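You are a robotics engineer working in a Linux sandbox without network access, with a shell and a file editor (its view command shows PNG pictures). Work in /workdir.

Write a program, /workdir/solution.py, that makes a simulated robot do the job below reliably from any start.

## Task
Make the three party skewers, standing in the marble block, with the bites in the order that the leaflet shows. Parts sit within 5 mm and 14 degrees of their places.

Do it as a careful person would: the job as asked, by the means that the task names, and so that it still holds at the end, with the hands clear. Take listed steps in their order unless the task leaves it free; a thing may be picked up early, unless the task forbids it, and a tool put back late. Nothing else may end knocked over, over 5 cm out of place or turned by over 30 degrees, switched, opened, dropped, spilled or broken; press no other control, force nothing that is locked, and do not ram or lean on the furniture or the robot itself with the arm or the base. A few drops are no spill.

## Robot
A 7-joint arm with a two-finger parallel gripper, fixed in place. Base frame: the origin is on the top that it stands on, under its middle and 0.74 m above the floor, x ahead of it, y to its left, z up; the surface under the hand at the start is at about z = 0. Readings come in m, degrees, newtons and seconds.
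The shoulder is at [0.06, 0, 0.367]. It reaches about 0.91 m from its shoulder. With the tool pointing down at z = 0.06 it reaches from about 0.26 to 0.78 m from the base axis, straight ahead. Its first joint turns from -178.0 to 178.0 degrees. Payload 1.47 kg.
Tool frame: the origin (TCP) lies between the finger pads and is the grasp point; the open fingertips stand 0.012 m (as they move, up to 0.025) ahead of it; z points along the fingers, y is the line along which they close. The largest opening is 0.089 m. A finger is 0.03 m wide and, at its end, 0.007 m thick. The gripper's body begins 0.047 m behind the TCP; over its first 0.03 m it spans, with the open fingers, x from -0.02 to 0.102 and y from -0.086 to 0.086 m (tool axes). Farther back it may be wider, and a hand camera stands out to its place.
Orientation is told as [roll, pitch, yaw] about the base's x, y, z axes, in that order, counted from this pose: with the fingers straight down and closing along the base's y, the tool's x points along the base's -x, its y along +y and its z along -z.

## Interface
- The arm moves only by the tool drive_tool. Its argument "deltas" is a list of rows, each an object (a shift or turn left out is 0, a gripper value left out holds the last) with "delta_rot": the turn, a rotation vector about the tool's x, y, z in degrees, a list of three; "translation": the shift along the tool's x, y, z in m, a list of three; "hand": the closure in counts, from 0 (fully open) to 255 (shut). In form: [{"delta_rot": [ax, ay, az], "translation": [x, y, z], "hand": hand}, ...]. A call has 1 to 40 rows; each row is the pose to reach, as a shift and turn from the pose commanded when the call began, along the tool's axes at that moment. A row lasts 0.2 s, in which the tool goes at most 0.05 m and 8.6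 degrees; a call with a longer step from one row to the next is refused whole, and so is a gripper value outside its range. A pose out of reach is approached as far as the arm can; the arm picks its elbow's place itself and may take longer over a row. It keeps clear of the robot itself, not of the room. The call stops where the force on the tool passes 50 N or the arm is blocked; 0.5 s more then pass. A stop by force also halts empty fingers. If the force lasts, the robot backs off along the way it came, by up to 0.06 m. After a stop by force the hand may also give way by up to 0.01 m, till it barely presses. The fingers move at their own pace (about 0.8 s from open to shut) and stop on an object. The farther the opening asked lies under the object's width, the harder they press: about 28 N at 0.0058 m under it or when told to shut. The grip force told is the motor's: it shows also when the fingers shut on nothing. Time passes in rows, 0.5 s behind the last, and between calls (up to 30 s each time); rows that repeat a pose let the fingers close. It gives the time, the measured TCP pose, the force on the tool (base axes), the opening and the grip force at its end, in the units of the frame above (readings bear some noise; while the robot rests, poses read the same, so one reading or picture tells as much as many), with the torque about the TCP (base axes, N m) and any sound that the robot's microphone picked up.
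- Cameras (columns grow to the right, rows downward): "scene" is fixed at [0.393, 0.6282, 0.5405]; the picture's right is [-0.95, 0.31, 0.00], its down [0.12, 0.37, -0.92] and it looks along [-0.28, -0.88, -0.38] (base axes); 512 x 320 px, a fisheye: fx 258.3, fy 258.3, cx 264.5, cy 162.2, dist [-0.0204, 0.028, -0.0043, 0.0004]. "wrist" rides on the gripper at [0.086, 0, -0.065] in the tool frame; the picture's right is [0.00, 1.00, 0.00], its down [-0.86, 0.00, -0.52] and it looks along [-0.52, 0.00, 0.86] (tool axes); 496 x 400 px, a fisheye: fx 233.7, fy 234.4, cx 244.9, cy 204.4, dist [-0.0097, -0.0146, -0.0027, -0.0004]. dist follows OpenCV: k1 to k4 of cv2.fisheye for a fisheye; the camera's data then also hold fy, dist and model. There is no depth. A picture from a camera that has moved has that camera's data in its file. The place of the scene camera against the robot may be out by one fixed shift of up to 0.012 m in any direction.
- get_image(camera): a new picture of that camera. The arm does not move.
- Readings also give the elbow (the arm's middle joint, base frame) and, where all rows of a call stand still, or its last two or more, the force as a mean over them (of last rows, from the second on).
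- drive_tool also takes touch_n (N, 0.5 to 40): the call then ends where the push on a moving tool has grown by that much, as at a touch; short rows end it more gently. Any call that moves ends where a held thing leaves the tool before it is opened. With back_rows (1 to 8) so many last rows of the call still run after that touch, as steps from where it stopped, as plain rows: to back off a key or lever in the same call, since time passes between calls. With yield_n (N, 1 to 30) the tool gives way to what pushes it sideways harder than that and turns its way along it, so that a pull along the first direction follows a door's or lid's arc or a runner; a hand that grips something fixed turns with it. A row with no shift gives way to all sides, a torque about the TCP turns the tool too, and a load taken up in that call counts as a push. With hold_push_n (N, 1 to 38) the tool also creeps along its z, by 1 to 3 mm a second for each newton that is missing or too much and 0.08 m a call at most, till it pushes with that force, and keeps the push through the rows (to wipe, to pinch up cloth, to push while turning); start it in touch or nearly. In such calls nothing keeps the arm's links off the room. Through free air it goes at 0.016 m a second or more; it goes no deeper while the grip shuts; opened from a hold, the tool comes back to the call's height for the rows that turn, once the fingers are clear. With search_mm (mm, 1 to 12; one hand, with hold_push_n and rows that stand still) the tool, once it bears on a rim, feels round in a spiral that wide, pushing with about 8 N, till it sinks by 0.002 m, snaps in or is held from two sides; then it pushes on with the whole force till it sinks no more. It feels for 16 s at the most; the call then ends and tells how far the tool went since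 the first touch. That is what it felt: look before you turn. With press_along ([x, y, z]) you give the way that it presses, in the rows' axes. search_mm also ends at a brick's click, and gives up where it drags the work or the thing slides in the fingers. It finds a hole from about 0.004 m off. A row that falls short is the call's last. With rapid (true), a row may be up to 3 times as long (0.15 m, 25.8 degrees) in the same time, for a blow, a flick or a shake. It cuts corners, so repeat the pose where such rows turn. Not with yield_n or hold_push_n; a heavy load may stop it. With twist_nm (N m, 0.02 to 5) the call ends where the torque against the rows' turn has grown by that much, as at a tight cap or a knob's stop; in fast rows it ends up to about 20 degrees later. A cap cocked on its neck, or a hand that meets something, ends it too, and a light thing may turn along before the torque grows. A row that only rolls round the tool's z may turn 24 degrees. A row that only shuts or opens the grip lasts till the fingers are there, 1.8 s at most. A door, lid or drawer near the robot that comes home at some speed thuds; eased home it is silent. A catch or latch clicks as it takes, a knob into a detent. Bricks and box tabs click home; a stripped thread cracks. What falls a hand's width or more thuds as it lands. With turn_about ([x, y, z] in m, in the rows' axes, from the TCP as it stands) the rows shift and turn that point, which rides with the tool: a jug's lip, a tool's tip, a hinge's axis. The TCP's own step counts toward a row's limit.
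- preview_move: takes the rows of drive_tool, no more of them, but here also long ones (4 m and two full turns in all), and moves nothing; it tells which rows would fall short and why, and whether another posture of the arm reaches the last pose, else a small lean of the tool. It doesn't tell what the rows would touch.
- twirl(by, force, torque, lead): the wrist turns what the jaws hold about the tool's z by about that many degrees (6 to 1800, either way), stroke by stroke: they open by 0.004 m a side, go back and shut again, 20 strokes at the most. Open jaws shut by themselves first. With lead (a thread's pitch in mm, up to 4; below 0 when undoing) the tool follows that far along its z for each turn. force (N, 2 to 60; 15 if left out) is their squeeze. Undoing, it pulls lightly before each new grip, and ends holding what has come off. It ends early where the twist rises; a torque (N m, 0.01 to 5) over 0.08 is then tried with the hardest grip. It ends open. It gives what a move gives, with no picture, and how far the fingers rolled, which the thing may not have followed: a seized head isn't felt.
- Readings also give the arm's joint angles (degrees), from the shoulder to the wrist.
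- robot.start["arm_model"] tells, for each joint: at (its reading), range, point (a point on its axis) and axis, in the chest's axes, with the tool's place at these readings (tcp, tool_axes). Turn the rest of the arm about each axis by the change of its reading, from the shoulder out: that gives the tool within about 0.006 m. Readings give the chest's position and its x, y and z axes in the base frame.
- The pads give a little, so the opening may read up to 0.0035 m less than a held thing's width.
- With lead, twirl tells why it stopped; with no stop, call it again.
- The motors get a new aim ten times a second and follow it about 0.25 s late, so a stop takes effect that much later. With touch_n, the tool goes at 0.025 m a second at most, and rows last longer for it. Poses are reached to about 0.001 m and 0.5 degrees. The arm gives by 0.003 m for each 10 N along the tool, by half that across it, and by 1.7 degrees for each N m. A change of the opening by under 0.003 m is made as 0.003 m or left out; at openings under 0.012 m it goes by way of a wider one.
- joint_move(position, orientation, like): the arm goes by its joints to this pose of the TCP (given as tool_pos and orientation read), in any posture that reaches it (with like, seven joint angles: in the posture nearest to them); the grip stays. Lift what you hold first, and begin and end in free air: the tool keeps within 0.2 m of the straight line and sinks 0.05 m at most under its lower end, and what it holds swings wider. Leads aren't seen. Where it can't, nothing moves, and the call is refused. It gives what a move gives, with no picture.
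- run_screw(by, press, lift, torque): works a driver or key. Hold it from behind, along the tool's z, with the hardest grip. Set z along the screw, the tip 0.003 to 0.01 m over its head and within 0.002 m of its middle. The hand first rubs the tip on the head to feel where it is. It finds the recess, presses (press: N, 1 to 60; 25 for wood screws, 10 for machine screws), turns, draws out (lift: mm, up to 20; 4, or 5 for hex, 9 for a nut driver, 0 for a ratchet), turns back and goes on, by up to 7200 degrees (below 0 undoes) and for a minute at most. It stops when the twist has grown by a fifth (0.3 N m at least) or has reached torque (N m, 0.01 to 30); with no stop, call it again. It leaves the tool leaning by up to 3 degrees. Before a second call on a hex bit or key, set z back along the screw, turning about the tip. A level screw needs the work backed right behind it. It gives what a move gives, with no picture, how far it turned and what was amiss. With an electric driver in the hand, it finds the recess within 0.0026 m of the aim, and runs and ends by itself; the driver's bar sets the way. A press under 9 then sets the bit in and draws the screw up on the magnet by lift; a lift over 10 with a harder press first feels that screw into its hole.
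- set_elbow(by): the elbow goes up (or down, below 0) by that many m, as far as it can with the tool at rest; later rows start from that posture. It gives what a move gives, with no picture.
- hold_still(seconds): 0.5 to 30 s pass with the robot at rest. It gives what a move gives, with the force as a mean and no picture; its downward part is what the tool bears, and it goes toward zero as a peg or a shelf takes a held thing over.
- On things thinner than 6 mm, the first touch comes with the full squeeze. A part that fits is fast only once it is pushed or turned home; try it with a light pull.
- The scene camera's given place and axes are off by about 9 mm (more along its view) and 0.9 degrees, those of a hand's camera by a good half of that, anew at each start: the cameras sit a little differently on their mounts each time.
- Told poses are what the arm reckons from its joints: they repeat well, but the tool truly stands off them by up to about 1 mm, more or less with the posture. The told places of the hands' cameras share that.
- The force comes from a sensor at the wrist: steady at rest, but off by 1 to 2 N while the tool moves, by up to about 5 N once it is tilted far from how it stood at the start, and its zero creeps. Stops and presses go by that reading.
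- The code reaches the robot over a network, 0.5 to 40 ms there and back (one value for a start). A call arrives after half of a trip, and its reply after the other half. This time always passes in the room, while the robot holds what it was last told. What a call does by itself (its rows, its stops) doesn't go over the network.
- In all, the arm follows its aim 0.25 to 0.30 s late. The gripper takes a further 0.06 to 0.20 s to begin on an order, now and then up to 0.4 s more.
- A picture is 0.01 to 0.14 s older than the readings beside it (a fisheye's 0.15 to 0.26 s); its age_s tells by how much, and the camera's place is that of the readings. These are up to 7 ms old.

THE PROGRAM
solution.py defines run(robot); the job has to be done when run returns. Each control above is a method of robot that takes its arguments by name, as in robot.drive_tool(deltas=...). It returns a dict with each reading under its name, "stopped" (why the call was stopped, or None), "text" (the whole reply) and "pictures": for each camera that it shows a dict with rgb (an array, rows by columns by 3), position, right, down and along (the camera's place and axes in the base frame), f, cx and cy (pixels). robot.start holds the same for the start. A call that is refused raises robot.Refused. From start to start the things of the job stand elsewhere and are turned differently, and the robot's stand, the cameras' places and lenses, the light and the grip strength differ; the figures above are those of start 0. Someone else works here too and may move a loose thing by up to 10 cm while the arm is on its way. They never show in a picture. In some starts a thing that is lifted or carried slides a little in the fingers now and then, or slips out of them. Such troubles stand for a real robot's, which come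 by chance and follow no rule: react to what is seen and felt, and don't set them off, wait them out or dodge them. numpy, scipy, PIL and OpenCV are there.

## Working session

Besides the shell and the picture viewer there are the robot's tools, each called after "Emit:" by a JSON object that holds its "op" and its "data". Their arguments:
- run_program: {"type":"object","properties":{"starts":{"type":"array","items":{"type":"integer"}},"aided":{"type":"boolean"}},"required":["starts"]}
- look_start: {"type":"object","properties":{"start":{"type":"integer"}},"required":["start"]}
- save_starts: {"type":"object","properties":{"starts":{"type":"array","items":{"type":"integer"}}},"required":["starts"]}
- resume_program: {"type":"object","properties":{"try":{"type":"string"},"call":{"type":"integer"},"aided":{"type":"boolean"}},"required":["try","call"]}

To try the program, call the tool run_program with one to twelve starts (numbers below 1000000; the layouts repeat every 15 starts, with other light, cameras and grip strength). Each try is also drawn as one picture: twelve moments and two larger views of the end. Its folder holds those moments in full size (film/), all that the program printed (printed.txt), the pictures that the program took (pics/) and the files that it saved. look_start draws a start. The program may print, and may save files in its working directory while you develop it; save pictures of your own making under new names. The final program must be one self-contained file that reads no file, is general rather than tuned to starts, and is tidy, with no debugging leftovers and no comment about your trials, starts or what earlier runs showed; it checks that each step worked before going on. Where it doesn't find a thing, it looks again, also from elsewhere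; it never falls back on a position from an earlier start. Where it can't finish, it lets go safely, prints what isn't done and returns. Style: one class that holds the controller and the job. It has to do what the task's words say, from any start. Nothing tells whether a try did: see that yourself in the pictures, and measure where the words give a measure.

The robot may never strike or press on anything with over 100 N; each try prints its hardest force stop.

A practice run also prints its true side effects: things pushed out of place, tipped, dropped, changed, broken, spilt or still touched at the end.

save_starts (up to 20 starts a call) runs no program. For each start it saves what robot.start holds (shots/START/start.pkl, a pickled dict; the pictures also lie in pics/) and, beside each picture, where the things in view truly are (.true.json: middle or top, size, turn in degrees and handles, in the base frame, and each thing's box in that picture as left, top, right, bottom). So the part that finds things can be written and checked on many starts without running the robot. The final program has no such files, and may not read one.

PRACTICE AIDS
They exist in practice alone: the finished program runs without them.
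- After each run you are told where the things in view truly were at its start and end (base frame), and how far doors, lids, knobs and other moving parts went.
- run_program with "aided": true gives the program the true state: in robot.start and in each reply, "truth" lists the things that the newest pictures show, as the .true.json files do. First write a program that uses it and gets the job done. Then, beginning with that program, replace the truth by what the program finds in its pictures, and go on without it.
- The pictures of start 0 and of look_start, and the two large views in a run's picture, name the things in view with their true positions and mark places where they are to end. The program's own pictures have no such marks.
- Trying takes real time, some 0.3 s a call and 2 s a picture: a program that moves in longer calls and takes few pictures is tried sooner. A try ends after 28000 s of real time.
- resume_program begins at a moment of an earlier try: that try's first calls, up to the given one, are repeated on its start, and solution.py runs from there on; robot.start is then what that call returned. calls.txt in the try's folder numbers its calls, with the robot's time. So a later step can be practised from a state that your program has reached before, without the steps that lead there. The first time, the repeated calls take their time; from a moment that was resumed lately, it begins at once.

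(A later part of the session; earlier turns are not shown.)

```bash
cd /workdir && ls && ls dev runs && wc -l dev/*.py && cat dev/m2.py
```

```text
dev
pics
runs
shots
solution.py
start0
v
dev:
a1.py
a2.py
base.py
cal0.npy
cal1.py
cam.py
e1.py
e2.py
e3.py
e4.py
kin.py
m1.py
m2.py
mont.py
t_near.py
t_near2.py
t_plan.py
tr.py

runs:
002_start5
003_start12
004_start0
005_start0
006_start0
007_start0
010_start10
011_start10
012_start19
012_start2
012_start31
012_start33
012_start6
012_start8
013_start31
014_start0
014_start12
014_start3
014_start5
  162 dev/a1.py
   41 dev/a2.py
   35 dev/base.py
   41 dev/cal1.py
   32 dev/cam.py
   26 dev/e1.py
   22 dev/e2.py
   32 dev/e3.py
   28 dev/e4.py
   36 dev/kin.py
  261 dev/m1.py
  337 dev/m2.py
   18 dev/mont.py
   13 dev/t_near.py
   10 dev/t_near2.py
   31 dev/t_plan.py
   14 dev/tr.py
 1139 total
from types import SimpleNamespace as Record

import cv2
import numpy as np
from scipy.ndimage import map_coordinates
from scipy.optimize import least_squares
from scipy.sparse.csgraph import dijkstra
from scipy.spatial.transform import Rotation

AHEAD, LEFT, UP = np.eye(3)
FLAT = np.array([1.0, 1.0, 0.0])
TOOL_DOWN = np.diag([-1.0, 1.0, -1.0])
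FULL_OPENING = 0.0887
FINGERTIP = 0.025
FINGER_HALF_WIDTH = 0.015
PALM = -0.047
CAMERA_IN_TOOL = np.array([0.086, 0.0, -0.065])

TRAY_FLOOR = 0.004
BLOCK_HALF = np.array([0.105, 0.0375, 0.016])
BLOCK_TOP = 0.032
HOLE_PITCH, HOLE_RADIUS, HOLE_FLOOR = 0.0702, 0.0064, 0.008
PICK_LENGTH, GUARD_TOP = 0.14, 0.04
PICK_TIP = HOLE_FLOOR + PICK_LENGTH
SIZES = {"cheddar": (0.023, 0.020), "salami": (0.030, 0.016), "cucumber": (0.033, 0.016),
         "tomato": (0.028, 0.023), "mozzarella": (0.028, 0.022), "olive": (0.021, 0.021),
         "pick": (0.004, PICK_LENGTH)}
LEAFLET_HALF = np.array([0.21, 0.15])
LEAFLET_SLOPE = 60.5
BITE_TILTS = {30: 0, 38: 1, 20: 3, -30: 4, -20: 5, 10: 6, -38: 6, 0: 7, -10: 7, 50: 7, 60: 8, 70: 10}
PICK_TILTS = {0: 0, 10: 0.5, 20: 1.5, -10: 1.5, 30: 2.5, -20: 3, -35: 6, 60: 8, 70: 10}


def turn(axis, degrees):
    cross = np.cross(np.eye(3), axis)
    angle = np.radians(degrees)[..., None, None]
    return np.eye(3) + np.sin(angle) * cross + (1 - np.cos(angle)) * (cross @ cross)


def compass(heading):
    return turn(UP, heading) @ AHEAD


def heading_of(vector):
    return np.degrees(np.arctan2(vector[..., 1], vector[..., 0]))


def wrap(degrees, period=360.0):
    return (degrees + period / 2) % period - period / 2


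def length(vector):
    return np.linalg.norm(vector, axis=-1)


def attitude(heading, tilt):
    """Tool axes with the camera's side facing `heading` and raised by `tilt`."""
    return turn(UP, np.add(heading, 180.0)) @ TOOL_DOWN @ turn(LEFT, tilt)


def box(centre, half, axes=np.eye(3)):
    return np.asarray(centre, float), np.asarray(half, float), axes


def hand_spheres(opening):
    """Spheres (x, y, z, radius) that cover the hand and wrist, in tool axes."""
    side = [(x, opening / 2 + 0.004, z, 0.0045) for x in (-0.011, 0, 0.011) for z in (0.021, 0.011)]
    side += [(x, opening / 2 + 0.008, z, 0.008) for x in (-0.008, 0.008) for z in (-0.001, -0.015)]
    side += [(x, opening / 2 + 0.022, z, 0.011) for x in (-0.005, 0.005) for z in (-0.025, -0.04)]
    side += [(x, y, -0.06, 0.013) for x in (-0.01, 0.01) for y in (0.008, 0.024, 0.04)]
    side += [(0, opening / 2 + 0.033, -0.06, 0.01), (0, 0.027, -0.085, 0.029), (0, 0.018, -0.115, 0.035),
             (-0.046, 0.012, -0.092, 0.017), (-0.046, 0.012, -0.114, 0.017)]
    middle = [(0, 0, -0.085, 0.029), (0.05, 0, -0.118, 0.009), (0.067, 0, -0.104, 0.009), (0.089, 0, -0.081, 0.023)]
    middle += [(0, 0, z, 0.044) for z in (-0.15, -0.19, -0.23, -0.255)]
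    return np.array(side + [(x, -y, z, r) for x, y, z, r in side] + middle)


class Setback(Exception):
    """A step did not work out; the job looks again and takes it up anew."""


class SkewerMaker:
    def __init__(self, robot):
        self.robot = robot
        model, chest = robot.start["arm_model"], np.array(robot.start["chest position"])
        self.joint_axes = np.array(model["axis"]) / length(model["axis"])[:, None]
        self.joint_points = np.array(model["point"]) + chest
        self.joint_zero, self.joint_range = np.array(model["at"]), np.array(model["range"])
        self.zero_tcp = np.array(model["tcp"]) + chest
        self.zero_axes = Rotation.from_matrix(np.array(model["tool_axes"]).T).as_matrix()
        self.shoulder = self.joint_points[0]
        self.random = np.random.default_rng(0)
        self.read(robot.start)
        self.aim, self.aim_axes = self.tcp, self.axes
        self.block = self.leaflet = self.held = None
        self.loose = []
        self.skewers = [None, None, None]

    # Kinematics and planning

    def forward(self, joints):
        axes, shift = np.tile(np.eye(3), (len(joints), 1, 1)), np.zeros((len(joints), 3))
        points, pivots = [], []
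        for j in range(7):
            points.append(axes @ self.joint_points[j] + shift)
            pivots.append(axes @ self.joint_axes[j])
            axes = axes @ turn(self.joint_axes[j], joints[:, j] - self.joint_zero[j])
            shift = points[-1] - axes @ self.joint_points[j]
        return axes @ self.zero_tcp + shift, axes @ self.zero_axes, np.stack(points, 1), np.stack(pivots, 1)

    def inverse(self, tcp, axes, joints=None):
        """Joint angles for many poses at once, elbow up, and whether each pose is reached."""
        steps = 10
        if joints is None:
            bearing = heading_of(tcp - 0.25 * axes[:, :, 2] - self.shoulder)
            joints, steps = np.tile([0.0, 20, 0, 120, 0, 50, 0], (len(tcp), 1)), 24
            joints[:, 0] = bearing
            joints[:, 6] = wrap(bearing - heading_of(axes[:, :, 1]) - 90)
        for left in range(steps, 0, -1):
            now, now_axes, points, pivots = self.forward(joints)
            error = np.c_[tcp - now, 0.1 * np.cross(now_axes, axes, axis=1).sum(2)]
            effect = np.concatenate([np.cross(pivots, now[:, None] - points), 0.2 * pivots], 2)
            solve = effect @ np.linalg.inv(effect.swapaxes(1, 2) @ effect + 2e-5 * np.eye(6))
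            change = -0.3 * (left > 10) * np.radians(joints) * (np.arange(7) == 2)
            change += np.einsum("nij,nj->ni", solve, error - np.einsum("nij,ni->nj", effect, change))
            change /= np.maximum(1, np.abs(change).max(1) / 0.3)[:, None]
            joints = np.clip(joints + np.degrees(change), *self.joint_range.T)
        return joints, length(error) < 3e-4

    def hole(self, slot):
        return self.block.centre + compass(self.block.heading) * HOLE_PITCH * (slot - 1)

    def stack_top(self, slot):
        return HOLE_FLOOR + GUARD_TOP + sum(SIZES[kind][1] for kind in self.skewers[slot])

    def obstacles(self, skip=None):
        """Boxes round the robot's stand, the room and all things but `skip`, a thing or a slot."""
        found = [box([0, 0.0345, 0.085], [0.138, 0.173, 0.017]), box([0, 0.02, 0.035], [0.12, 0.14, 0.04]),
                 box([-0.105, 0.167, 0.5], [0.035, 0.035, 0.5]), box(self.shoulder * [1, 1, 0.7], [0.058, 0.058, 0.18])]
        if self.leaflet:
            foot, flat = self.leaflet.foot, turn(UP, self.leaflet.heading)
            slope = flat @ turn(AHEAD, LEAFLET_SLOPE)
            found += [box(foot + slope @ [0, 0.15, -0.02], [0.22, 0.165, 0.03], slope),
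                      box(foot + flat @ [0, 0.15, 0.1], [0.22, 0.06, 0.1], flat),
                      box(foot + flat @ [0, 1.19, 0], [3, 1, 2], flat),
                      box(foot + flat @ [1.66, 0, 0], [1, 3, 2], flat),
                      box(foot + flat @ [0, 0.85, 1.2], [3, 1, 0.5], flat)]
        if self.block:
            flat = turn(UP, self.block.heading)
            found.append(box(self.block.centre + UP * BLOCK_HALF[2], BLOCK_HALF, flat))
            for slot, stack in enumerate(self.skewers):
                if stack is not None and skip is not slot:
                    for half_width, top in ((0.004, PICK_TIP), (0.015, self.stack_top(slot))):
                        found.append(box(self.hole(slot) + UP * top / 2, [half_width, half_width, top / 2], flat))
        for thing in self.loose:
            if thing is not skip and thing is not self.held:
                width, height = SIZES[thing.kind]
                found.append(box(thing.centre, np.maximum([width / 2, width / 2, height / 2], 0.004), thing.frame))
        return found

    def clearance(self, joints, spheres, obstacles, fingers_low=False):
        """Least distance of the hand and forearm from the table and the obstacles, for many postures."""
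        tcp, axes, points, _ = self.forward(joints)
        forearm = [points[:, 3] + (points[:, 4] - points[:, 3]) * part for part in (0, 0.35, 0.7, 1)]
        centres = np.concatenate([tcp[:, None] + spheres[:, :3] @ axes.swapaxes(1, 2), np.stack(forearm, 1)], 1)
        radii = np.r_[spheres[:, 3], 0.05, 0.055, 0.055, 0.05]
        gaps = np.where(fingers_low & (radii < 0.012), 1.0, centres[..., 2] - radii - 0.011)
        for centre, half, frame in obstacles:
            beyond = np.abs((centres - centre) @ frame) - half
            gaps = np.minimum(gaps, length(np.maximum(beyond, 0)) + np.minimum(beyond.max(2), 0) - radii)
        return gaps.min(1)

    def rate(self, tcp, axes, rise, opening, skip=None):
        """Cost (infinite if unfit) and upper posture of straight strokes that end at the given poses."""
        upper, reached = self.inverse(tcp + rise, axes)
        cost, joints = np.where(reached, 0.0, np.inf), upper.copy()
        for part in (1, 0.8, 0.6, 0.4, 0.2, 0) if np.any(rise) else (0,):
            alive = np.isfinite(cost)
            if not alive.any():
                break
            joints[alive], reached = self.inverse((tcp + rise * part)[alive], axes[alive], joints[alive])
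            posture = joints[alive]
            margin = np.minimum(posture - self.joint_range[:, 0], self.joint_range[:, 1] - posture).min(1)
            gap = self.clearance(posture, hand_spheres(opening), self.obstacles(skip), fingers_low=True)
            strain = (np.maximum(25 - margin, 0) / 10) ** 2 + (np.maximum(0.025 - gap, 0) / 0.01) ** 2
            strain += (posture[:, 4] / 80) ** 2 + (posture[:, 2] / 20) ** 2 + (np.maximum(55 - posture[:, 3], 0) / 20) ** 2
            fit = reached & (margin > 6) & (posture[:, 3] > 25) & (gap > 0.003)
            cost[alive] = np.maximum(cost[alive], np.where(fit, strain, np.inf))
        return cost, upper

    def grip_point(self, thing, axes):
        """Where the thing's middle is to sit in the hand, in tool axes: as deep as the table lets the fingers go."""
        rise = axes[2]
        if thing.kind == "pick" and thing.frame[2, 2] > 0.7:
            return np.array([0, 0, 0.014]) - axes.T @ thing.frame[:, 2] * 0.042
        across = -0.007 * np.clip(rise[0] / 0.5, -1, 1)
        room = thing.centre[2] - thing.floor - 0.0025 - (FINGER_HALF_WIDTH - abs(across)) * abs(rise[0])
        return np.array([across, 0, FINGERTIP + room / rise[2]])

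    def lowest(self, kind, slot, grip, tilt):
        """Height to which a held thing's middle can be led down before it is seated or the tip nears the palm."""
        if kind == "pick":
            return HOLE_FLOOR + PICK_LENGTH / 2
        seated = self.stack_top(slot) + SIZES[kind][1] / 2
        if abs(grip[0] + (grip[2] - PALM) * np.tan(np.radians(tilt))) > 0.03:
            return seated
        return max(seated, PICK_TIP - (grip[2] - PALM - 0.006) / np.cos(np.radians(tilt)))

    def plan_place(self, kind, slot, grip, tilt):
        """Best heading and posture for bringing a held thing down at a slot."""
        swings = np.arange(0, 360, 90 if kind == "cheddar" else 15)
        axes = attitude(self.block.heading + swings, tilt)
        low = self.lowest(kind, slot, grip, tilt)
        rise = UP * (0.045 if kind == "pick" else PICK_TIP + 0.035 - low)
        cost, joints = self.rate(self.hole(slot) + UP * low - axes @ grip, axes, rise, SIZES[kind][0] + 0.012, slot)
        cost += np.abs(wrap(swings - 90, 180)) / 20
        best = cost.argmin()
        return Record(cost=cost[best], axes=axes[best], joints=joints[best], low=low, swing=swings[best])

    def plan_grasp(self, thing, slot):
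        """Ways to take a thing from which it can go straight to its slot, the best first."""
        kind, plans = thing.kind, []
        opening = 0.024 if kind == "pick" else SIZES[kind][0] + 0.014
        headings = np.arange(0, 360, 90 if kind == "cheddar" else 15)
        frames = [thing.frame] + ([] if kind == "pick" else [thing.frame @ turn(AHEAD, 180)])
        for tilt, penalty in (PICK_TILTS if kind == "pick" else BITE_TILTS).items():
            axes = np.concatenate([frame @ attitude(headings, tilt) for frame in frames])
            axes = axes[(axes[:, 2, 2] < -0.52) & (np.abs(axes[:, 2, 1]) < 0.14)]
            if len(axes) == 0 or any(plan.cost < penalty + 2 for plan in plans):
                continue
            grips = np.array([self.grip_point(thing, one) for one in axes])
            rise = -0.06 * axes[:, :, 2]
            cost, joints = self.rate(thing.centre - np.einsum("nij,nj->ni", axes, grips), axes, rise, opening, thing)
            if np.isfinite(cost).any():
                place = self.plan_place(kind, slot, grips[cost.argmin()], tilt)
                cost += place.cost + penalty + np.abs(joints - place.joints).max(1) / 150
                plans += [Record(cost=cost[k], axes=axes[k], grip=grips[k], joints=joints[k], tilt=tilt,
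                                 opening=opening, rise=rise[k], place=place) for k in np.flatnonzero(np.isfinite(cost))]
        return sorted(plans, key=lambda plan: plan.cost)

    def load_spheres(self):
        spheres = hand_spheres(self.opening)
        if self.held is None:
            return spheres
        if self.held.kind == "pick":
            load = [(*(self.held.grip + self.held.in_hand[:, 2] * h), 0.009) for h in np.arange(-0.061, 0, 0.015)]
            return np.vstack([spheres, load])
        return np.vstack([spheres, [*self.held.grip, SIZES[self.held.kind][0] / 2]])

    def route(self, goal):
        """Postures that lead to `goal` through free air, or None."""
        spheres, obstacles = self.load_spheres(), self.obstacles()
        ends = np.array([self.joints, goal])
        tcp, axes, _, _ = self.forward(ends)
        end_gaps = self.clearance(ends, spheres, obstacles)
        stops = [ends[0], ends[1]]
        for end in (0, 1):
            comfort = self.shoulder * FLAT + compass(heading_of(tcp[end] - self.shoulder)) * 0.38 + UP * tcp[end, 2]
            places = np.array([(1 - pull) * tcp[end] + pull * comfort + UP * min(lift, 0.35 - tcp[end, 2])
                               for lift, pull in ((0.05, 0), (0.1, 0), (0.16, 0), (0.03, 0.3), (0.1, 0.3), (0.16, 0.5), (0.25, 1))])
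            joints, reached = self.inverse(places, np.tile(axes[end], (len(places), 1, 1)), np.tile(ends[end], (len(places), 1)))
            stops += list(joints[reached])
        middle = ends.mean(0) * [1, 0, 0, 0, 0, 0, 1]
        stops += [middle + [0, lean, 0, bend, 0, 180 + lean - bend, 0] for lean, bend in ((5, 140), (-10, 130), (-5, 115))]
        stops = np.array(stops)
        effort = np.abs(stops[:, None] - stops).max(2) + 20
        checked = set()
        while True:
            way = self.cheapest(effort)
            legs = [leg for leg in zip(way, way[1:]) if leg not in checked] if way else []
            if not legs:
                return way and list(stops[way[1:]])
            for a, b in legs:
                path = np.linspace(stops[a], stops[b], int(np.abs(stops[b] - stops[a]).max() / 1.5) + 2)
                places = self.forward(path)[0]
                wanted = np.min([gap - 0.002 + 0.1 * length(places - end) for gap, end in zip(end_gaps, tcp)], 0)
                gaps = self.clearance(path, spheres, obstacles)
                lack = (np.minimum(wanted, 0.025) - gaps).max()
                unfit = lack > 0.012 or gaps.min() < min(0.006, end_gaps.min() - 0.002)
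                effort[a, b] += np.inf if unfit else 2e4 * max(lack, 0)
                checked.add((a, b))

    @staticmethod
    def cheapest(effort):
        """The cheapest chain of stops from stop 0 to stop 1."""
        _, before = dijkstra(effort, indices=0, return_predecessors=True)
        way = [1]
        while before[way[0]] >= 0:
            way.insert(0, before[way[0]])
        return way if way[0] == 0 else None

    # Motion

    def read(self, reply):
        self.reply = reply
        self.tcp = np.array(reply["tool_pos"])
        self.axes = Rotation.from_euler("xyz", reply["orientation"], degrees=True).as_matrix() @ TOOL_DOWN
        self.joints = np.array(reply["joint angles"])
        self.opening = reply["grip_width"]

    def drive(self, tcp, axes=None, step=0.02, **stops):
        """Move along a straight line and tell whether the end was reached."""
        axes = self.aim_axes if axes is None else axes
        shift = self.aim_axes.T @ (tcp - self.aim)
        spin = Rotation.from_matrix(self.aim_axes.T @ axes).as_rotvec(degrees=True)
        count = int(np.ceil(max(length(shift) / step, length(spin) / 6, 1)))
        rows = [{"translation": (shift * k / count).tolist(), "delta_rot": (spin * k / count).tolist()}
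                for k in range(1, count + 1)]
        self.read(self.robot.drive_tool(deltas=rows + rows[-1:], **stops))
        arrived = not self.reply["stopped"] and length(self.tcp - tcp) < 0.004
        part = 1 if arrived else np.clip((self.tcp - self.aim) @ (tcp - self.aim) / (shift @ shift + 1e-12), 0, 1)
        self.aim = self.aim + part * (tcp - self.aim)
        self.aim_axes = self.aim_axes @ Rotation.from_rotvec(part * spin, degrees=True).as_matrix()
        if length(self.aim - self.tcp) > 0.004:
            self.aim, self.aim_axes = self.tcp, self.axes
        return arrived

    def set_opening(self, width):
        counts = int(np.clip(round(255 * (1 - width / FULL_OPENING)), 0, 255))
        self.read(self.robot.drive_tool(deltas=[{"hand": counts}]))

    def travel(self, goal):
        """Go to a posture by the joints, round all that is known to stand in the way."""
        stops = self.route(goal)
        if not stops:
            raise Setback("no free way")
        for joints in stops:
            tcp, axes, _, _ = self.forward(joints[None])
            orientation = Rotation.from_matrix(axes[0] @ TOOL_DOWN).as_euler("xyz", degrees=True)
            try:
                self.read(self.robot.joint_move(position=tcp[0].tolist(), orientation=orientation.tolist(), like=joints.tolist()))
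            except self.robot.Refused as refusal:
                raise Setback(f"a move was refused: {refusal}")
            if self.reply["stopped"]:
                self.aim, self.aim_axes = self.tcp, self.axes
                raise Setback(self.reply["stopped"])
            self.aim, self.aim_axes = tcp[0], axes[0]
```

```bash
cd /workdir && cat dev/a1.py dev/a2.py dev/cam.py dev/tr.py dev/mont.py dev/cal1.py dev/t_plan.py
```

```text
import pickle, time
np.set_printoptions(precision=4, suppress=True, linewidth=200)
NAMES={'cheddar cube':'cheddar','salami chunk':'salami','cucumber chunk':'cucumber','pierced tomato':'tomato','mozzarella pearl':'mozzarella','queen olive':'olive','party pick':'pick'}
RECIPE=[['cucumber','mozzarella','tomato','olive'],['salami','cheddar','cucumber','tomato'],['cheddar','salami','mozzarella','olive']]
VIEW = np.array([-0.516, 0, 0.857])

class Aided(SkewerMaker):
    def read(self, reply):
        SkewerMaker.read(self, reply)
        if 'heard' in reply.get('text', '') or reply.get('stopped'):
            print('   !!', reply['clock'], reply.get('stopped'), [l for l in reply['text'].split('\n') if 'heard' in l], reply['tool_pos'], reply['ft_force'], reply['grip_width'], reply['gripper_force'])

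    def pic(self, tag, **info):
        r = self.robot.get_image(camera='wrist')
        self.truth = r['truth']
        self.log.append(dict(tag=tag, pic=r['pictures']['wrist'], truth=r['truth'], last={k: v for k, v in self.reply.items() if k not in ('pictures', 'truth')}, aim=(self.aim, self.aim_axes),
                             skewers=[None if s is None else list(s) for s in self.skewers], **info))
        for t in r['truth']:
            if t['name'] == 'marble block':
                c = np.array(t['centre']) * FLAT
                if self.block and length(c - self.block.centre) > 0.003: print('   BLOCK MOVED', c - self.block.centre, tag)
                self.block = Record(centre=c, heading=t['yaw'] if not self.block else self.block.heading + wrap(t['yaw'] - self.block.heading, 180))
        return r['truth']

    def seen(self, kind, near):
        c = [t for t in self.truth if NAMES.get(t['name']) == kind]
        return min(c, key=lambda t: length(np.array(t['centre']) - near), default=None)

    def merge(self):
        for t in self.truth:
            if t['name'] in NAMES and not any(l.kind == NAMES[t['name']] and length(l.centre - t['centre']) < 0.02 for l in self.loose):
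                self.loose.append(Record(kind=NAMES[t['name']], centre=np.array(t['centre']), frame=turn(UP, t['yaw']), floor=0.004))

    def view(self, point, distance, headings, tilts, lowest=0.0):
        axes = np.concatenate([attitude(np.array(headings, float), t) for t in tilts])
        tcp = point - axes @ (CAMERA_IN_TOOL + distance * VIEW)
        tcp[:, 2] = np.maximum(tcp[:, 2], lowest)
        cost, joints = self.rate(tcp, axes, np.zeros(3), self.opening)
        cost += np.abs(joints - self.joints).max(1) / 100
        if np.isfinite(cost.min()):
            self.travel(joints[cost.argmin()]); self.read(self.robot.hold_still(seconds=0.5))
            return True

    def survey(self):
        self.truth = self.robot.start['truth']; self.merge()
        b = [t for t in self.truth if t['name'] == 'marble block']
        self.drive(self.aim * FLAT + UP * 0.33)
        centre = np.array(b[0]['centre']) * FLAT if b else np.array([0.4, 0, 0])
        h = b[0]['yaw'] if b else 0
        self.view(centre, 0.4, h + np.array([90, -90, 75, -75, 105, -105]), (20,), 0.32); self.pic('over'); self.merge()
        h = np.round(np.median([t['yaw'] for t in self.truth if t['name'] in NAMES]) / 45) * 45
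        self.leaflet = Record(foot=self.block.centre + compass(h + 90) * 0.18, heading=h)
        self.block.heading = self.leaflet.heading + wrap(self.block.heading - self.leaflet.heading, 180)
        flat = turn(UP, self.leaflet.heading)
        for side in (-1, 1):
            self.view(self.block.centre + flat @ [0.27 * side, 0, 0], 0.3, np.arange(0, 360, 30), (20,), 0.2); self.pic('tray'); self.merge()
        panel = self.leaflet.foot + flat @ turn(AHEAD, LEAFLET_SLOPE) @ [0.05, 0.08, 0]
        self.view(panel, 0.22, self.leaflet.heading + np.array([-90, -75, -105, -60, -120]), (-20,-10)); self.pic('leaflet')
        for h, t, d in ((270, 0, .2), (270, 35, .17), (180, 15, .2), (90, 0, .2), (90, -25, .2), (0, 15, .2)):
            if self.view(self.block.centre + UP * 0.03, d, self.block.heading + h + np.array([0, -20, 20]), (t,)): self.pic('cal')
        print(len(self.loose), 'things', self.reply['clock'])

    def report(self, tag):
        th = self.held; believed = self.tcp + self.axes @ th.grip; t = self.seen(th.kind, believed)
        if t is None: print('  ', tag, 'not seen'); return None
        print('  ', tag, 't', self.reply['clock'], 'true-believed world', np.round((t['centre'] - believed) * 1000, 1), 'tool', np.round(self.axes.T @ (t['centre'] - believed) * 1000, 1), 'tilt', t['tilt'], 'yaw', t['yaw'], 'w', self.opening, self.reply['gripper_force'], 'z', t['centre'][2])
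        return t

    def take(self, kind, slot):
        for attempt in range(3):
            thing = min((t for t in self.loose if t.kind == kind), key=lambda t: length(t.centre - self.block.centre))
            plans = self.plan_grasp(thing, slot)
            if not plans: raise Setback('no plan')
            plan = plans[0]
            print(kind, slot, thing.centre, 'tilt', plan.tilt, 'cost', round(plan.cost, 1), 'J', np.round(plan.joints))
            self.set_opening(plan.opening); self.travel(plan.joints)
            print('   J err', np.round(self.joints - plan.joints, 1), 'pos err', np.round((self.tcp - self.aim) * 1000, 1))
            self.pic('pre', kind=kind, tilt=plan.tilt); t = self.seen(kind, thing.centre)
            moved = length(t['centre'] - thing.centre)
            if moved > 0.003: print('   MOVED', t, thing.centre)
            thing.centre, thing.frame = np.array(t['centre']), turn(UP, t['yaw'])
            if moved > 0.003: continue
            goal = thing.centre - plan.axes @ plan.grip
            self.drive(goal + plan.rise * 0.4); self.drive(goal, step=0.006, touch_n=4)
            print('   J', np.round(self.joints), 'pos err', np.round((self.tcp - goal) * 1000, 1))
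            self.pic('at', kind=kind, tilt=plan.tilt); t = self.seen(kind, thing.centre)
            if t is not None and length(t['centre'] - thing.centre) > 0.004:
                print('   MOVED LATE', t); thing.centre = np.array(t['centre']); self.drive(goal + plan.rise); continue
            width = dict(pick=0, cucumber=0.0304, salami=0.0284, cheddar=0.0215, mozzarella=0.0250, tomato=0.0250, olive=0.0188)[kind]
            for k in range(3):
                self.set_opening(width); f0 = self.reply['gripper_force']; self.read(self.robot.hold_still(seconds=0.5))
                print('   GRIP', kind, round(width, 4), self.opening, f0, self.reply['gripper_force'])
                if (f0 + self.reply['gripper_force']) / 2 > 2: break
                self.set_opening(width + 0.005); width -= 0.0008
            thing.grip, thing.in_hand, thing.tilt = plan.grip, plan.axes.T @ thing.frame, plan.tilt
            self.held = thing; self.pic('grip', kind=kind, tilt=plan.tilt, grip=plan.grip); self.report('grip')
            ok = self.drive(self.aim + (UP * 0.04 if kind == 'pick' else plan.rise), step=0.012)
            self.pic('lift', kind=kind, tilt=plan.tilt, grip=plan.grip); self.report('lift')
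            if not ok: raise Setback('lift ' + str(self.reply['stopped']))
            return plan
        raise Setback('moved')

    def place(self, plan, slot):
        th = self.held; kind = th.kind; place = self.plan_place(kind, slot, th.grip, th.tilt)
        self.travel(place.joints); info = dict(kind=kind, tilt=th.tilt, grip=plan.grip, slot=slot)
        self.pic('over', **info); t = self.report('over')
        if t is not None and length(t['centre'] - self.tcp) > 0.08: raise Setback('lost')
        if t is not None and length(self.axes.T @ (t['centre'] - self.tcp) - th.grip) > 0.0025: th.grip = self.axes.T @ (t['centre'] - self.tcp); print('   SLID')
        target = self.hole(slot)
        if kind == 'pick':
            top = BLOCK_TOP + PICK_LENGTH / 2
            self.drive(target + UP * (top + 0.004) - self.aim_axes @ th.grip); self.pic('near', **info)
            for off in ([0, 0], [1, 0], [0, 1], [-1, 0], [0, -1], [1, 1], [-1, 1], [-1, -1], [1, -1]):
                self.drive(target + np.r_[off, 0] * 0.0013 + UP * (top + 0.004) - self.aim_axes @ th.grip)
                self.drive(self.aim - UP * 0.031, step=0.004, touch_n=3)
                z = (self.tcp + self.axes @ th.grip)[2] - PICK_LENGTH / 2; print('   probe', off, 'foot z', round(z, 4))
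                if z < 0.014: break
                self.drive(self.aim + UP * 0.004)
        else:
            tip = self.seen('pick', target + UP * 0.078); print('   pick', np.round((tip['centre'] - target) * 1000, 1), tip['tilt'])
            over = target + UP * (PICK_TIP + 0.006 + SIZES[kind][1] / 2) - self.aim_axes @ th.grip
            self.drive(over); pass
            ok = self.drive(self.aim - UP * (SIZES[kind][1] + 0.016), step=0.004, touch_n=3)
            self.pic('in', **info); self.report('in')
            if not ok: raise Setback('hit tip')
            low = self.lowest(kind, slot, th.grip, th.tilt)
            self.drive(target + UP * low - self.aim_axes @ th.grip, step=0.005, touch_n=3)
        self.pic('down', **info); self.report('down')
        self.set_opening(0.024 if kind == 'pick' else SIZES[kind][0] + 0.012)
        self.loose = [t for t in self.loose if t is not th]; self.held = None
        if kind == 'pick': self.skewers[slot] = []
        else: self.skewers[slot].append(kind)
        self.drive(self.aim * FLAT + UP * (PICK_TIP + 0.04)); self.pic('done', **info)
        t = self.seen(kind, target + UP * (0.078 if kind == 'pick' else self.stack_top(slot))); print('   done', t and (np.round((t['centre'] - target) * 1000, 1), t['tilt'], round(wrap(t['yaw'] - self.block.heading, 90))))

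    def job(self):
        self.log = []
        self.survey()
        for kind, slot in [('pick', k) for k in range(3)] + [(RECIPE[k][l], k) for l in range(4) for k in range(3)]:
            for attempt in range(2):
                if kind != 'pick' and self.skewers[slot] is None: break
                try:
                    self.place(self.take(kind, slot), slot); break
                except Setback as e:
                    print('  SETBACK', e); th = self.held
                    self.pic('setback', kind=kind)
                    if th is None: break
                    here = self.tcp.copy(); self.drive(self.aim * FLAT + UP * max(self.aim[2], 0.2)); self.pic('setback2', kind=kind)
                    print('  ', [t for t in self.truth if NAMES.get(t['name']) == kind])
                    if self.reply['gripper_force'] > 1 and self.opening > 0.002: return
                    self.held = None; self.loose = [t for t in self.loose if t is not th]
                    self.set_opening(0.08); self.view(here * FLAT, 0.3, np.arange(0, 360, 30), (20,), 0.2); self.pic('search', kind=kind)
                    print('  ', [t for t in self.truth if NAMES.get(t['name']) == kind])
                    self.truth = [t for t in self.truth if t['tilt'] < 10 and t['centre'][2] < 0.02]; self.merge()
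                    if not any(t.kind == kind for t in self.loose): break
        self.view(self.block.centre + UP * 0.08, 0.22, self.block.heading + np.array([-90, -75, -105]), (-20, -10)); self.pic('end')

def run(robot):
    m = Aided(robot)
    try: m.job()
    finally: pickle.dump(m.log, open('log.pkl', 'wb'))

class Test(Aided):
    def job(self):
        self.log = []
        self.truth = self.robot.start['truth']; self.merge()
        b = [t for t in self.truth if t['name'] == 'marble block'][0]
        self.block = Record(centre=np.array(b['centre']) * FLAT, heading=b['yaw'])
        self.drive(self.aim * FLAT + UP * 0.33)
        self.view(self.block.centre, 0.4, b['yaw'] + np.array([90, -90, 75, -75, 105, -105]), (20,), 0.32); self.pic('over'); self.merge()
        h = np.round(np.median([t['yaw'] for t in self.truth if t['name'] in NAMES]) / 45) * 45
        self.leaflet = Record(foot=self.block.centre + compass(h + 90) * 0.18, heading=h)
        self.skewers = [[], [], []]
        W = dict(cucumber=0.0304, cheddar=0.0215, mozzarella=0.0250, tomato=0.0250, olive=0.0188)
        C = lambda w: int(round(255 * (1 - w / FULL_OPENING)))
        flip = int(self.robot.start['tool_pos'][0] * 1e4) % 2
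        for kind in W:
          for method in ('AB', 'BA')[flip]:
            width = W[kind]
            thing = min((t for t in self.loose if t.kind == kind), key=lambda t: length(t.centre - self.block.centre))
            self.loose = [t for t in self.loose if t is not thing]
            plans = self.plan_grasp(thing, 1)
            if not plans: continue
            plan = plans[0]
            self.set_opening(plan.opening); self.travel(plan.joints)
            goal = thing.centre - plan.axes @ plan.grip
            self.drive(goal + plan.rise * 0.4); self.drive(goal, step=0.006, touch_n=4); self.pic('at')
            if length(self.seen(kind, thing.centre)['centre'] - thing.centre) > 0.003: self.drive(goal + plan.rise); continue
            out = []
            for k in range(10):
                if method == 'B': self.set_opening(width + 0.0036)
                t0 = self.reply['clock']
                self.read(self.robot.drive_tool(deltas=[{'hand': C(width)}])); a = (round(self.reply['clock'] - t0, 1), self.opening * 1000, self.reply['gripper_force'])
                self.read(self.robot.hold_still(seconds=0.5)); out.append('%s %.1f %s>%.1f %s' % (a + (self.opening * 1000, self.reply['gripper_force'])))
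                self.set_opening(plan.opening)
            print('RES', kind, method, plan.tilt, ' | '.join(out))
            if not self.drive(goal + plan.rise): self.drive(goal + plan.rise)

def run(robot):
    m = Test(robot)
    try: m.job()
    finally: pickle.dump(m.log, open('log.pkl', 'wb'))
import numpy as np, cv2
class Cam:
    def __init__(s, pic):
        s.rgb = pic['rgb']; s.pos = np.array(pic['position'], float)
        R = np.array([pic['right'], pic['down'], pic['along']], float).T
        u, _, vt = np.linalg.svd(R); s.R = u @ vt
        s.f = np.array([pic['f'], pic['fy']]); s.c = np.array([pic['cx'], pic['cy']]); s.k = np.array(pic['dist'])
    def project(s, P):
        q = (np.asarray(P, float) - s.pos) @ s.R
        r = np.hypot(q[..., 0], q[..., 1]) + 1e-12
        t = np.arctan2(r, q[..., 2]); t2 = t * t
        td = t * (1 + t2 * (s.k[0] + t2 * (s.k[1] + t2 * (s.k[2] + t2 * s.k[3]))))
        return q[..., :2] * (td / r)[..., None] * s.f + s.c
    def rays(s, uv):
        m = (np.asarray(uv, float) - s.c) / s.f
        td = np.hypot(m[..., 0], m[..., 1]) + 1e-12; t = td.copy()
        for _ in range(8):
            t2 = t * t; t = td / (1 + t2 * (s.k[0] + t2 * (s.k[1] + t2 * (s.k[2] + t2 * s.k[3]))))
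        q = np.concatenate([m * (np.sin(t) / td)[..., None], np.cos(t)[..., None]], -1)
        return q @ s.R.T
    def at_z(s, uv, z):
        d = s.rays(uv); return s.pos + d * ((z - s.pos[2]) / d[..., 2])[..., None]
    def plane(s, o, ex, ey, w, h, res):
        xs = (np.arange(int(w / res)) + .5) * res - w / 2; ys = (np.arange(int(h / res)) + .5) * res - h / 2
        P = np.array(o) + xs[None, :, None] * np.array(ex) + ys[:, None, None] * np.array(ey)
        uv = s.project(P).astype(np.float32)
        return cv2.remap(s.rgb, uv[..., 0], uv[..., 1], cv2.INTER_CUBIC)
def tri(cams, uvs):
    A = np.zeros((3, 3)); b = np.zeros(3)
    for c, uv in zip(cams, uvs):
        d = c.rays(np.array(uv, float)); M = np.eye(3) - np.outer(d, d); A += M; b += M @ c.pos
    return np.linalg.solve(A, b)
import json, pickle, numpy as np
def truth(s):
    T={}
    for c in ['wrist','scene']:
        for t in json.load(open(f'/workdir/shots/{s}/pics/000_{c}.true.json'))['things']: T[(t['name'],tuple(t['centre']))]=t
    return list(T.values())
def start(s): return pickle.load(open(f'/workdir/shots/{s}/start.pkl','rb'))
def kit(s):
    T=truth(s)
    L=np.mean([t['centre'] for t in T if t['name'].split()[0] in('cheddar','salami','cucumber')],0)
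    R=np.mean([t['centre'] for t in T if t['name'].split()[0] in('queen','pierced','mozzarella')],0)
    u=(R-L)*[1,1,0]; u/=np.linalg.norm(u); a=np.round(np.degrees(np.arctan2(u[1],u[0]))/45)*45
    u=np.array([np.cos(np.radians(a)),np.sin(np.radians(a)),0])
    return (L+R)/2*[1,1,0],u,np.array([-u[1],u[0],0])
import sys,pickle,cv2,numpy as np
def mont(ims,cols,scale=1.0):
    H=max(i.shape[0] for i in ims);W=max(i.shape[1] for i in ims)
    out=np.zeros((H*((len(ims)+cols-1)//cols),W*cols,3),np.uint8)
    for k,i in enumerate(ims):
        out[(k//cols)*H:(k//cols)*H+i.shape[0],(k%cols)*W:(k%cols)*W+i.shape[1]]=i
    return cv2.resize(out,None,fx=scale,fy=scale,interpolation=cv2.INTER_CUBIC)
if __name__=='__main__':
    log=pickle.load(open(sys.argv[1]+'/log.pkl','rb'))
    idx=eval(sys.argv[2]); cols=int(sys.argv[3]); sc=float(sys.argv[4])
    ims=[]
    for k in idx:
        im=log[k]['pic']['rgb'][:,:,::-1].copy()
        if len(sys.argv)>5:
            x0,y0,x1,y1=eval(sys.argv[5]); im=im[y0:y1,x0:x1].copy()
        im=cv2.resize(im,None,fx=sc,fy=sc,interpolation=cv2.INTER_CUBIC)
        cv2.putText(im,f"{k} {log[k]['tag']}",(3,14),0,0.45,(0,255,255),1); ims.append(im)
    cv2.imwrite('/workdir/v/m.png',mont(ims,cols))
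import sys; sys.path.insert(0,'dev')
from cam import *; from base import rpy; from mont import mont
import pickle
from scipy.optimize import least_squares
from scipy.ndimage import map_coordinates
from scipy.spatial.transform import Rotation as Rot
log=pickle.load(open('runs/005_start0/log.pkl','rb'))+[pickle.load(open('runs/004_start0/log.pkl','rb'))[k] for k in (6,7,16)]
C=[Cam(l['pic']) for l in log]
for c,l in zip(C,log):
    R=rpy(l['last']['orientation']); p=np.array(l['last']['tool_pos'])
    print(np.round(R.T@(c.pos-p)*1000,1), np.round(Rot.from_matrix(R.T@c.R).as_rotvec(degrees=True),2))
u=np.array([np.cos(np.radians(-101)),np.sin(np.radians(-101)),0])
H=[np.array([0.284,0.358,0.032])+u*k*0.07 for k in (-1,0,1)]
ang=np.linspace(0,2*np.pi,36,endpoint=False); ring=np.c_[np.cos(ang),np.sin(ang),0*ang]
obs=[];ims=[]
for i,c in enumerate(C):
    g=np.log(c.rgb.astype(float).mean(2)+10)
    def S(P):
        uv=c.project(P); return map_coordinates(g,[uv[...,1],uv[...,0]],order=1)
    for j,h in enumerate(H):
        d=np.arange(-0.008,0.0081,0.0004); G=h+np.stack(np.meshgrid(d,d,[0]),-1).reshape(-1,3)
        sc=np.minimum(S(G[:,None]+ring*0.0075)-S(G[:,None]+ring*0.0053),0.5).mean(1); b=G[sc.argmax()]
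        rr=np.arange(0.0035,0.0095,0.0001)
        for it in range(2):
            prof=np.exp(S(b+ring[:,None]*rr[None,:,None])); gr=cv2.GaussianBlur(np.gradient(prof,axis=1),(0,1),3)
            r=rr[gr.argmax(1)]
            f=least_squares(lambda x:x[0]*ring[:,0]+x[1]*ring[:,1]+x[2]-r,[0,0,.0064],loss='cauchy',f_scale=0.0002)
            b=b+[f.x[0],f.x[1],0]
        print(i,j,np.round((b-h)*1000,2),round(f.x[2]*1000,2),round(sc.max(),2),round(np.median(abs(f.fun))*1000,2))
        if sc.max()>0.25 and np.median(abs(f.fun))<0.00025: obs.append((i,j,c.project(b)))
def cams(x):
    out=[]
    for l in log:
        c=Cam(l['pic']); c.pos=c.pos+c.R@x[:3]; c.R=c.R@Rot.from_rotvec(x[3:6]).as_matrix(); out.append(c)
    return out
def res(x):
    cs=cams(x); return np.concatenate([cs[i].project(x[6+3*j:9+3*j])-uv for i,j,uv in obs])
f=least_squares(res,np.r_[np.zeros(6),np.ravel(H)],loss='soft_l1',f_scale=0.5,x_scale=0.001)
print(np.round(f.x[:3]*1000,2),np.round(np.degrees(f.x[3:6]),2)); Hh=f.x[6:].reshape(3,3); print(Hh, np.linalg.norm(np.diff(Hh,axis=0),axis=1))
for o,r in zip(obs,f.fun.reshape(-1,2)): print(o[:2],np.round(r,2),end='; ')
np.save('dev/cal0.npy',f.x[:6])
import sys,time; sys.path.insert(0,'/workdir/dev')
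from m2 import *; from tr import *
NAMES={'cheddar cube':'cheddar','salami chunk':'salami','cucumber chunk':'cucumber','pierced tomato':'tomato','mozzarella pearl':'mozzarella','queen olive':'olive','party pick':'pick'}
RECIPE=[['cucumber','mozzarella','tomato','olive'],['salami','cheddar','cucumber','tomato'],['cheddar','salami','mozzarella','olive']]
def alltruth(s):
    T=[]
    for k in range(s%15,55,15):
        for t in truth(k):
            if not any(x['name']==t['name'] and np.linalg.norm(np.subtract(x['centre'],t['centre']))<0.01 for x in T): T.append(t)
    return T
if __name__=='__main__':
  for s in eval(sys.argv[1]):
    st=start(s); M=SkewerMaker(Record(start=st)); T=alltruth(s); o,u,v=kit(s)
    b=[t for t in T if t['name']=='marble block'][0]
    M.block=Record(centre=np.array(b['centre'])*[1,1,0],heading=b['yaw']); M.leaflet=Record(foot=o+0.18*v,heading=heading_of(u))
    M.loose=[Record(kind=NAMES[t['name']],centre=np.array(t['centre']),frame=turn(UP,t['yaw']),floor=0.004) for t in T if t['name'] in NAMES]
    out=[];t0=time.time()
    for kind,slot in [('pick',k) for k in range(3)]+[(RECIPE[k][l],k) for l in range(4) for k in range(3)]:
        c=[t for t in M.loose if t.kind==kind]
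        if not c: continue
        th=min(c,key=lambda t:np.linalg.norm(t.centre-M.block.centre)); P=M.plan_grasp(th,slot)
        if not P: out.append(f'{kind[:4]} NONE {th.centre[:2]}')
        else:
            p=P[0]; M.opening=p.opening; r1=M.route(p.joints); M.joints=p.joints; M.held=th; th.grip=p.grip; th.in_hand=attitude(0,p.tilt).T; r2=M.route(p.place.joints); M.joints=p.place.joints; M.held=None
            out.append(f'{kind[:4]} c{p.cost:.1f}/{p.place.cost:.1f} t{p.tilt} s{p.place.swing} r{len(r1) if r1 else None}{len(r2) if r2 else None}')
            if kind=='pick':
                tp,ax,_,_=M.forward(M.joints[None]); M.joints=M.inverse(tp+UP*0.02,ax,M.joints[None])[0][0]
        M.loose=[t for t in M.loose if t is not th]
        if kind=='pick': M.skewers[slot]=[]
        else: M.skewers[slot].append(kind)
    print(s,round(time.time()-t0,1),' | '.join(out))
```

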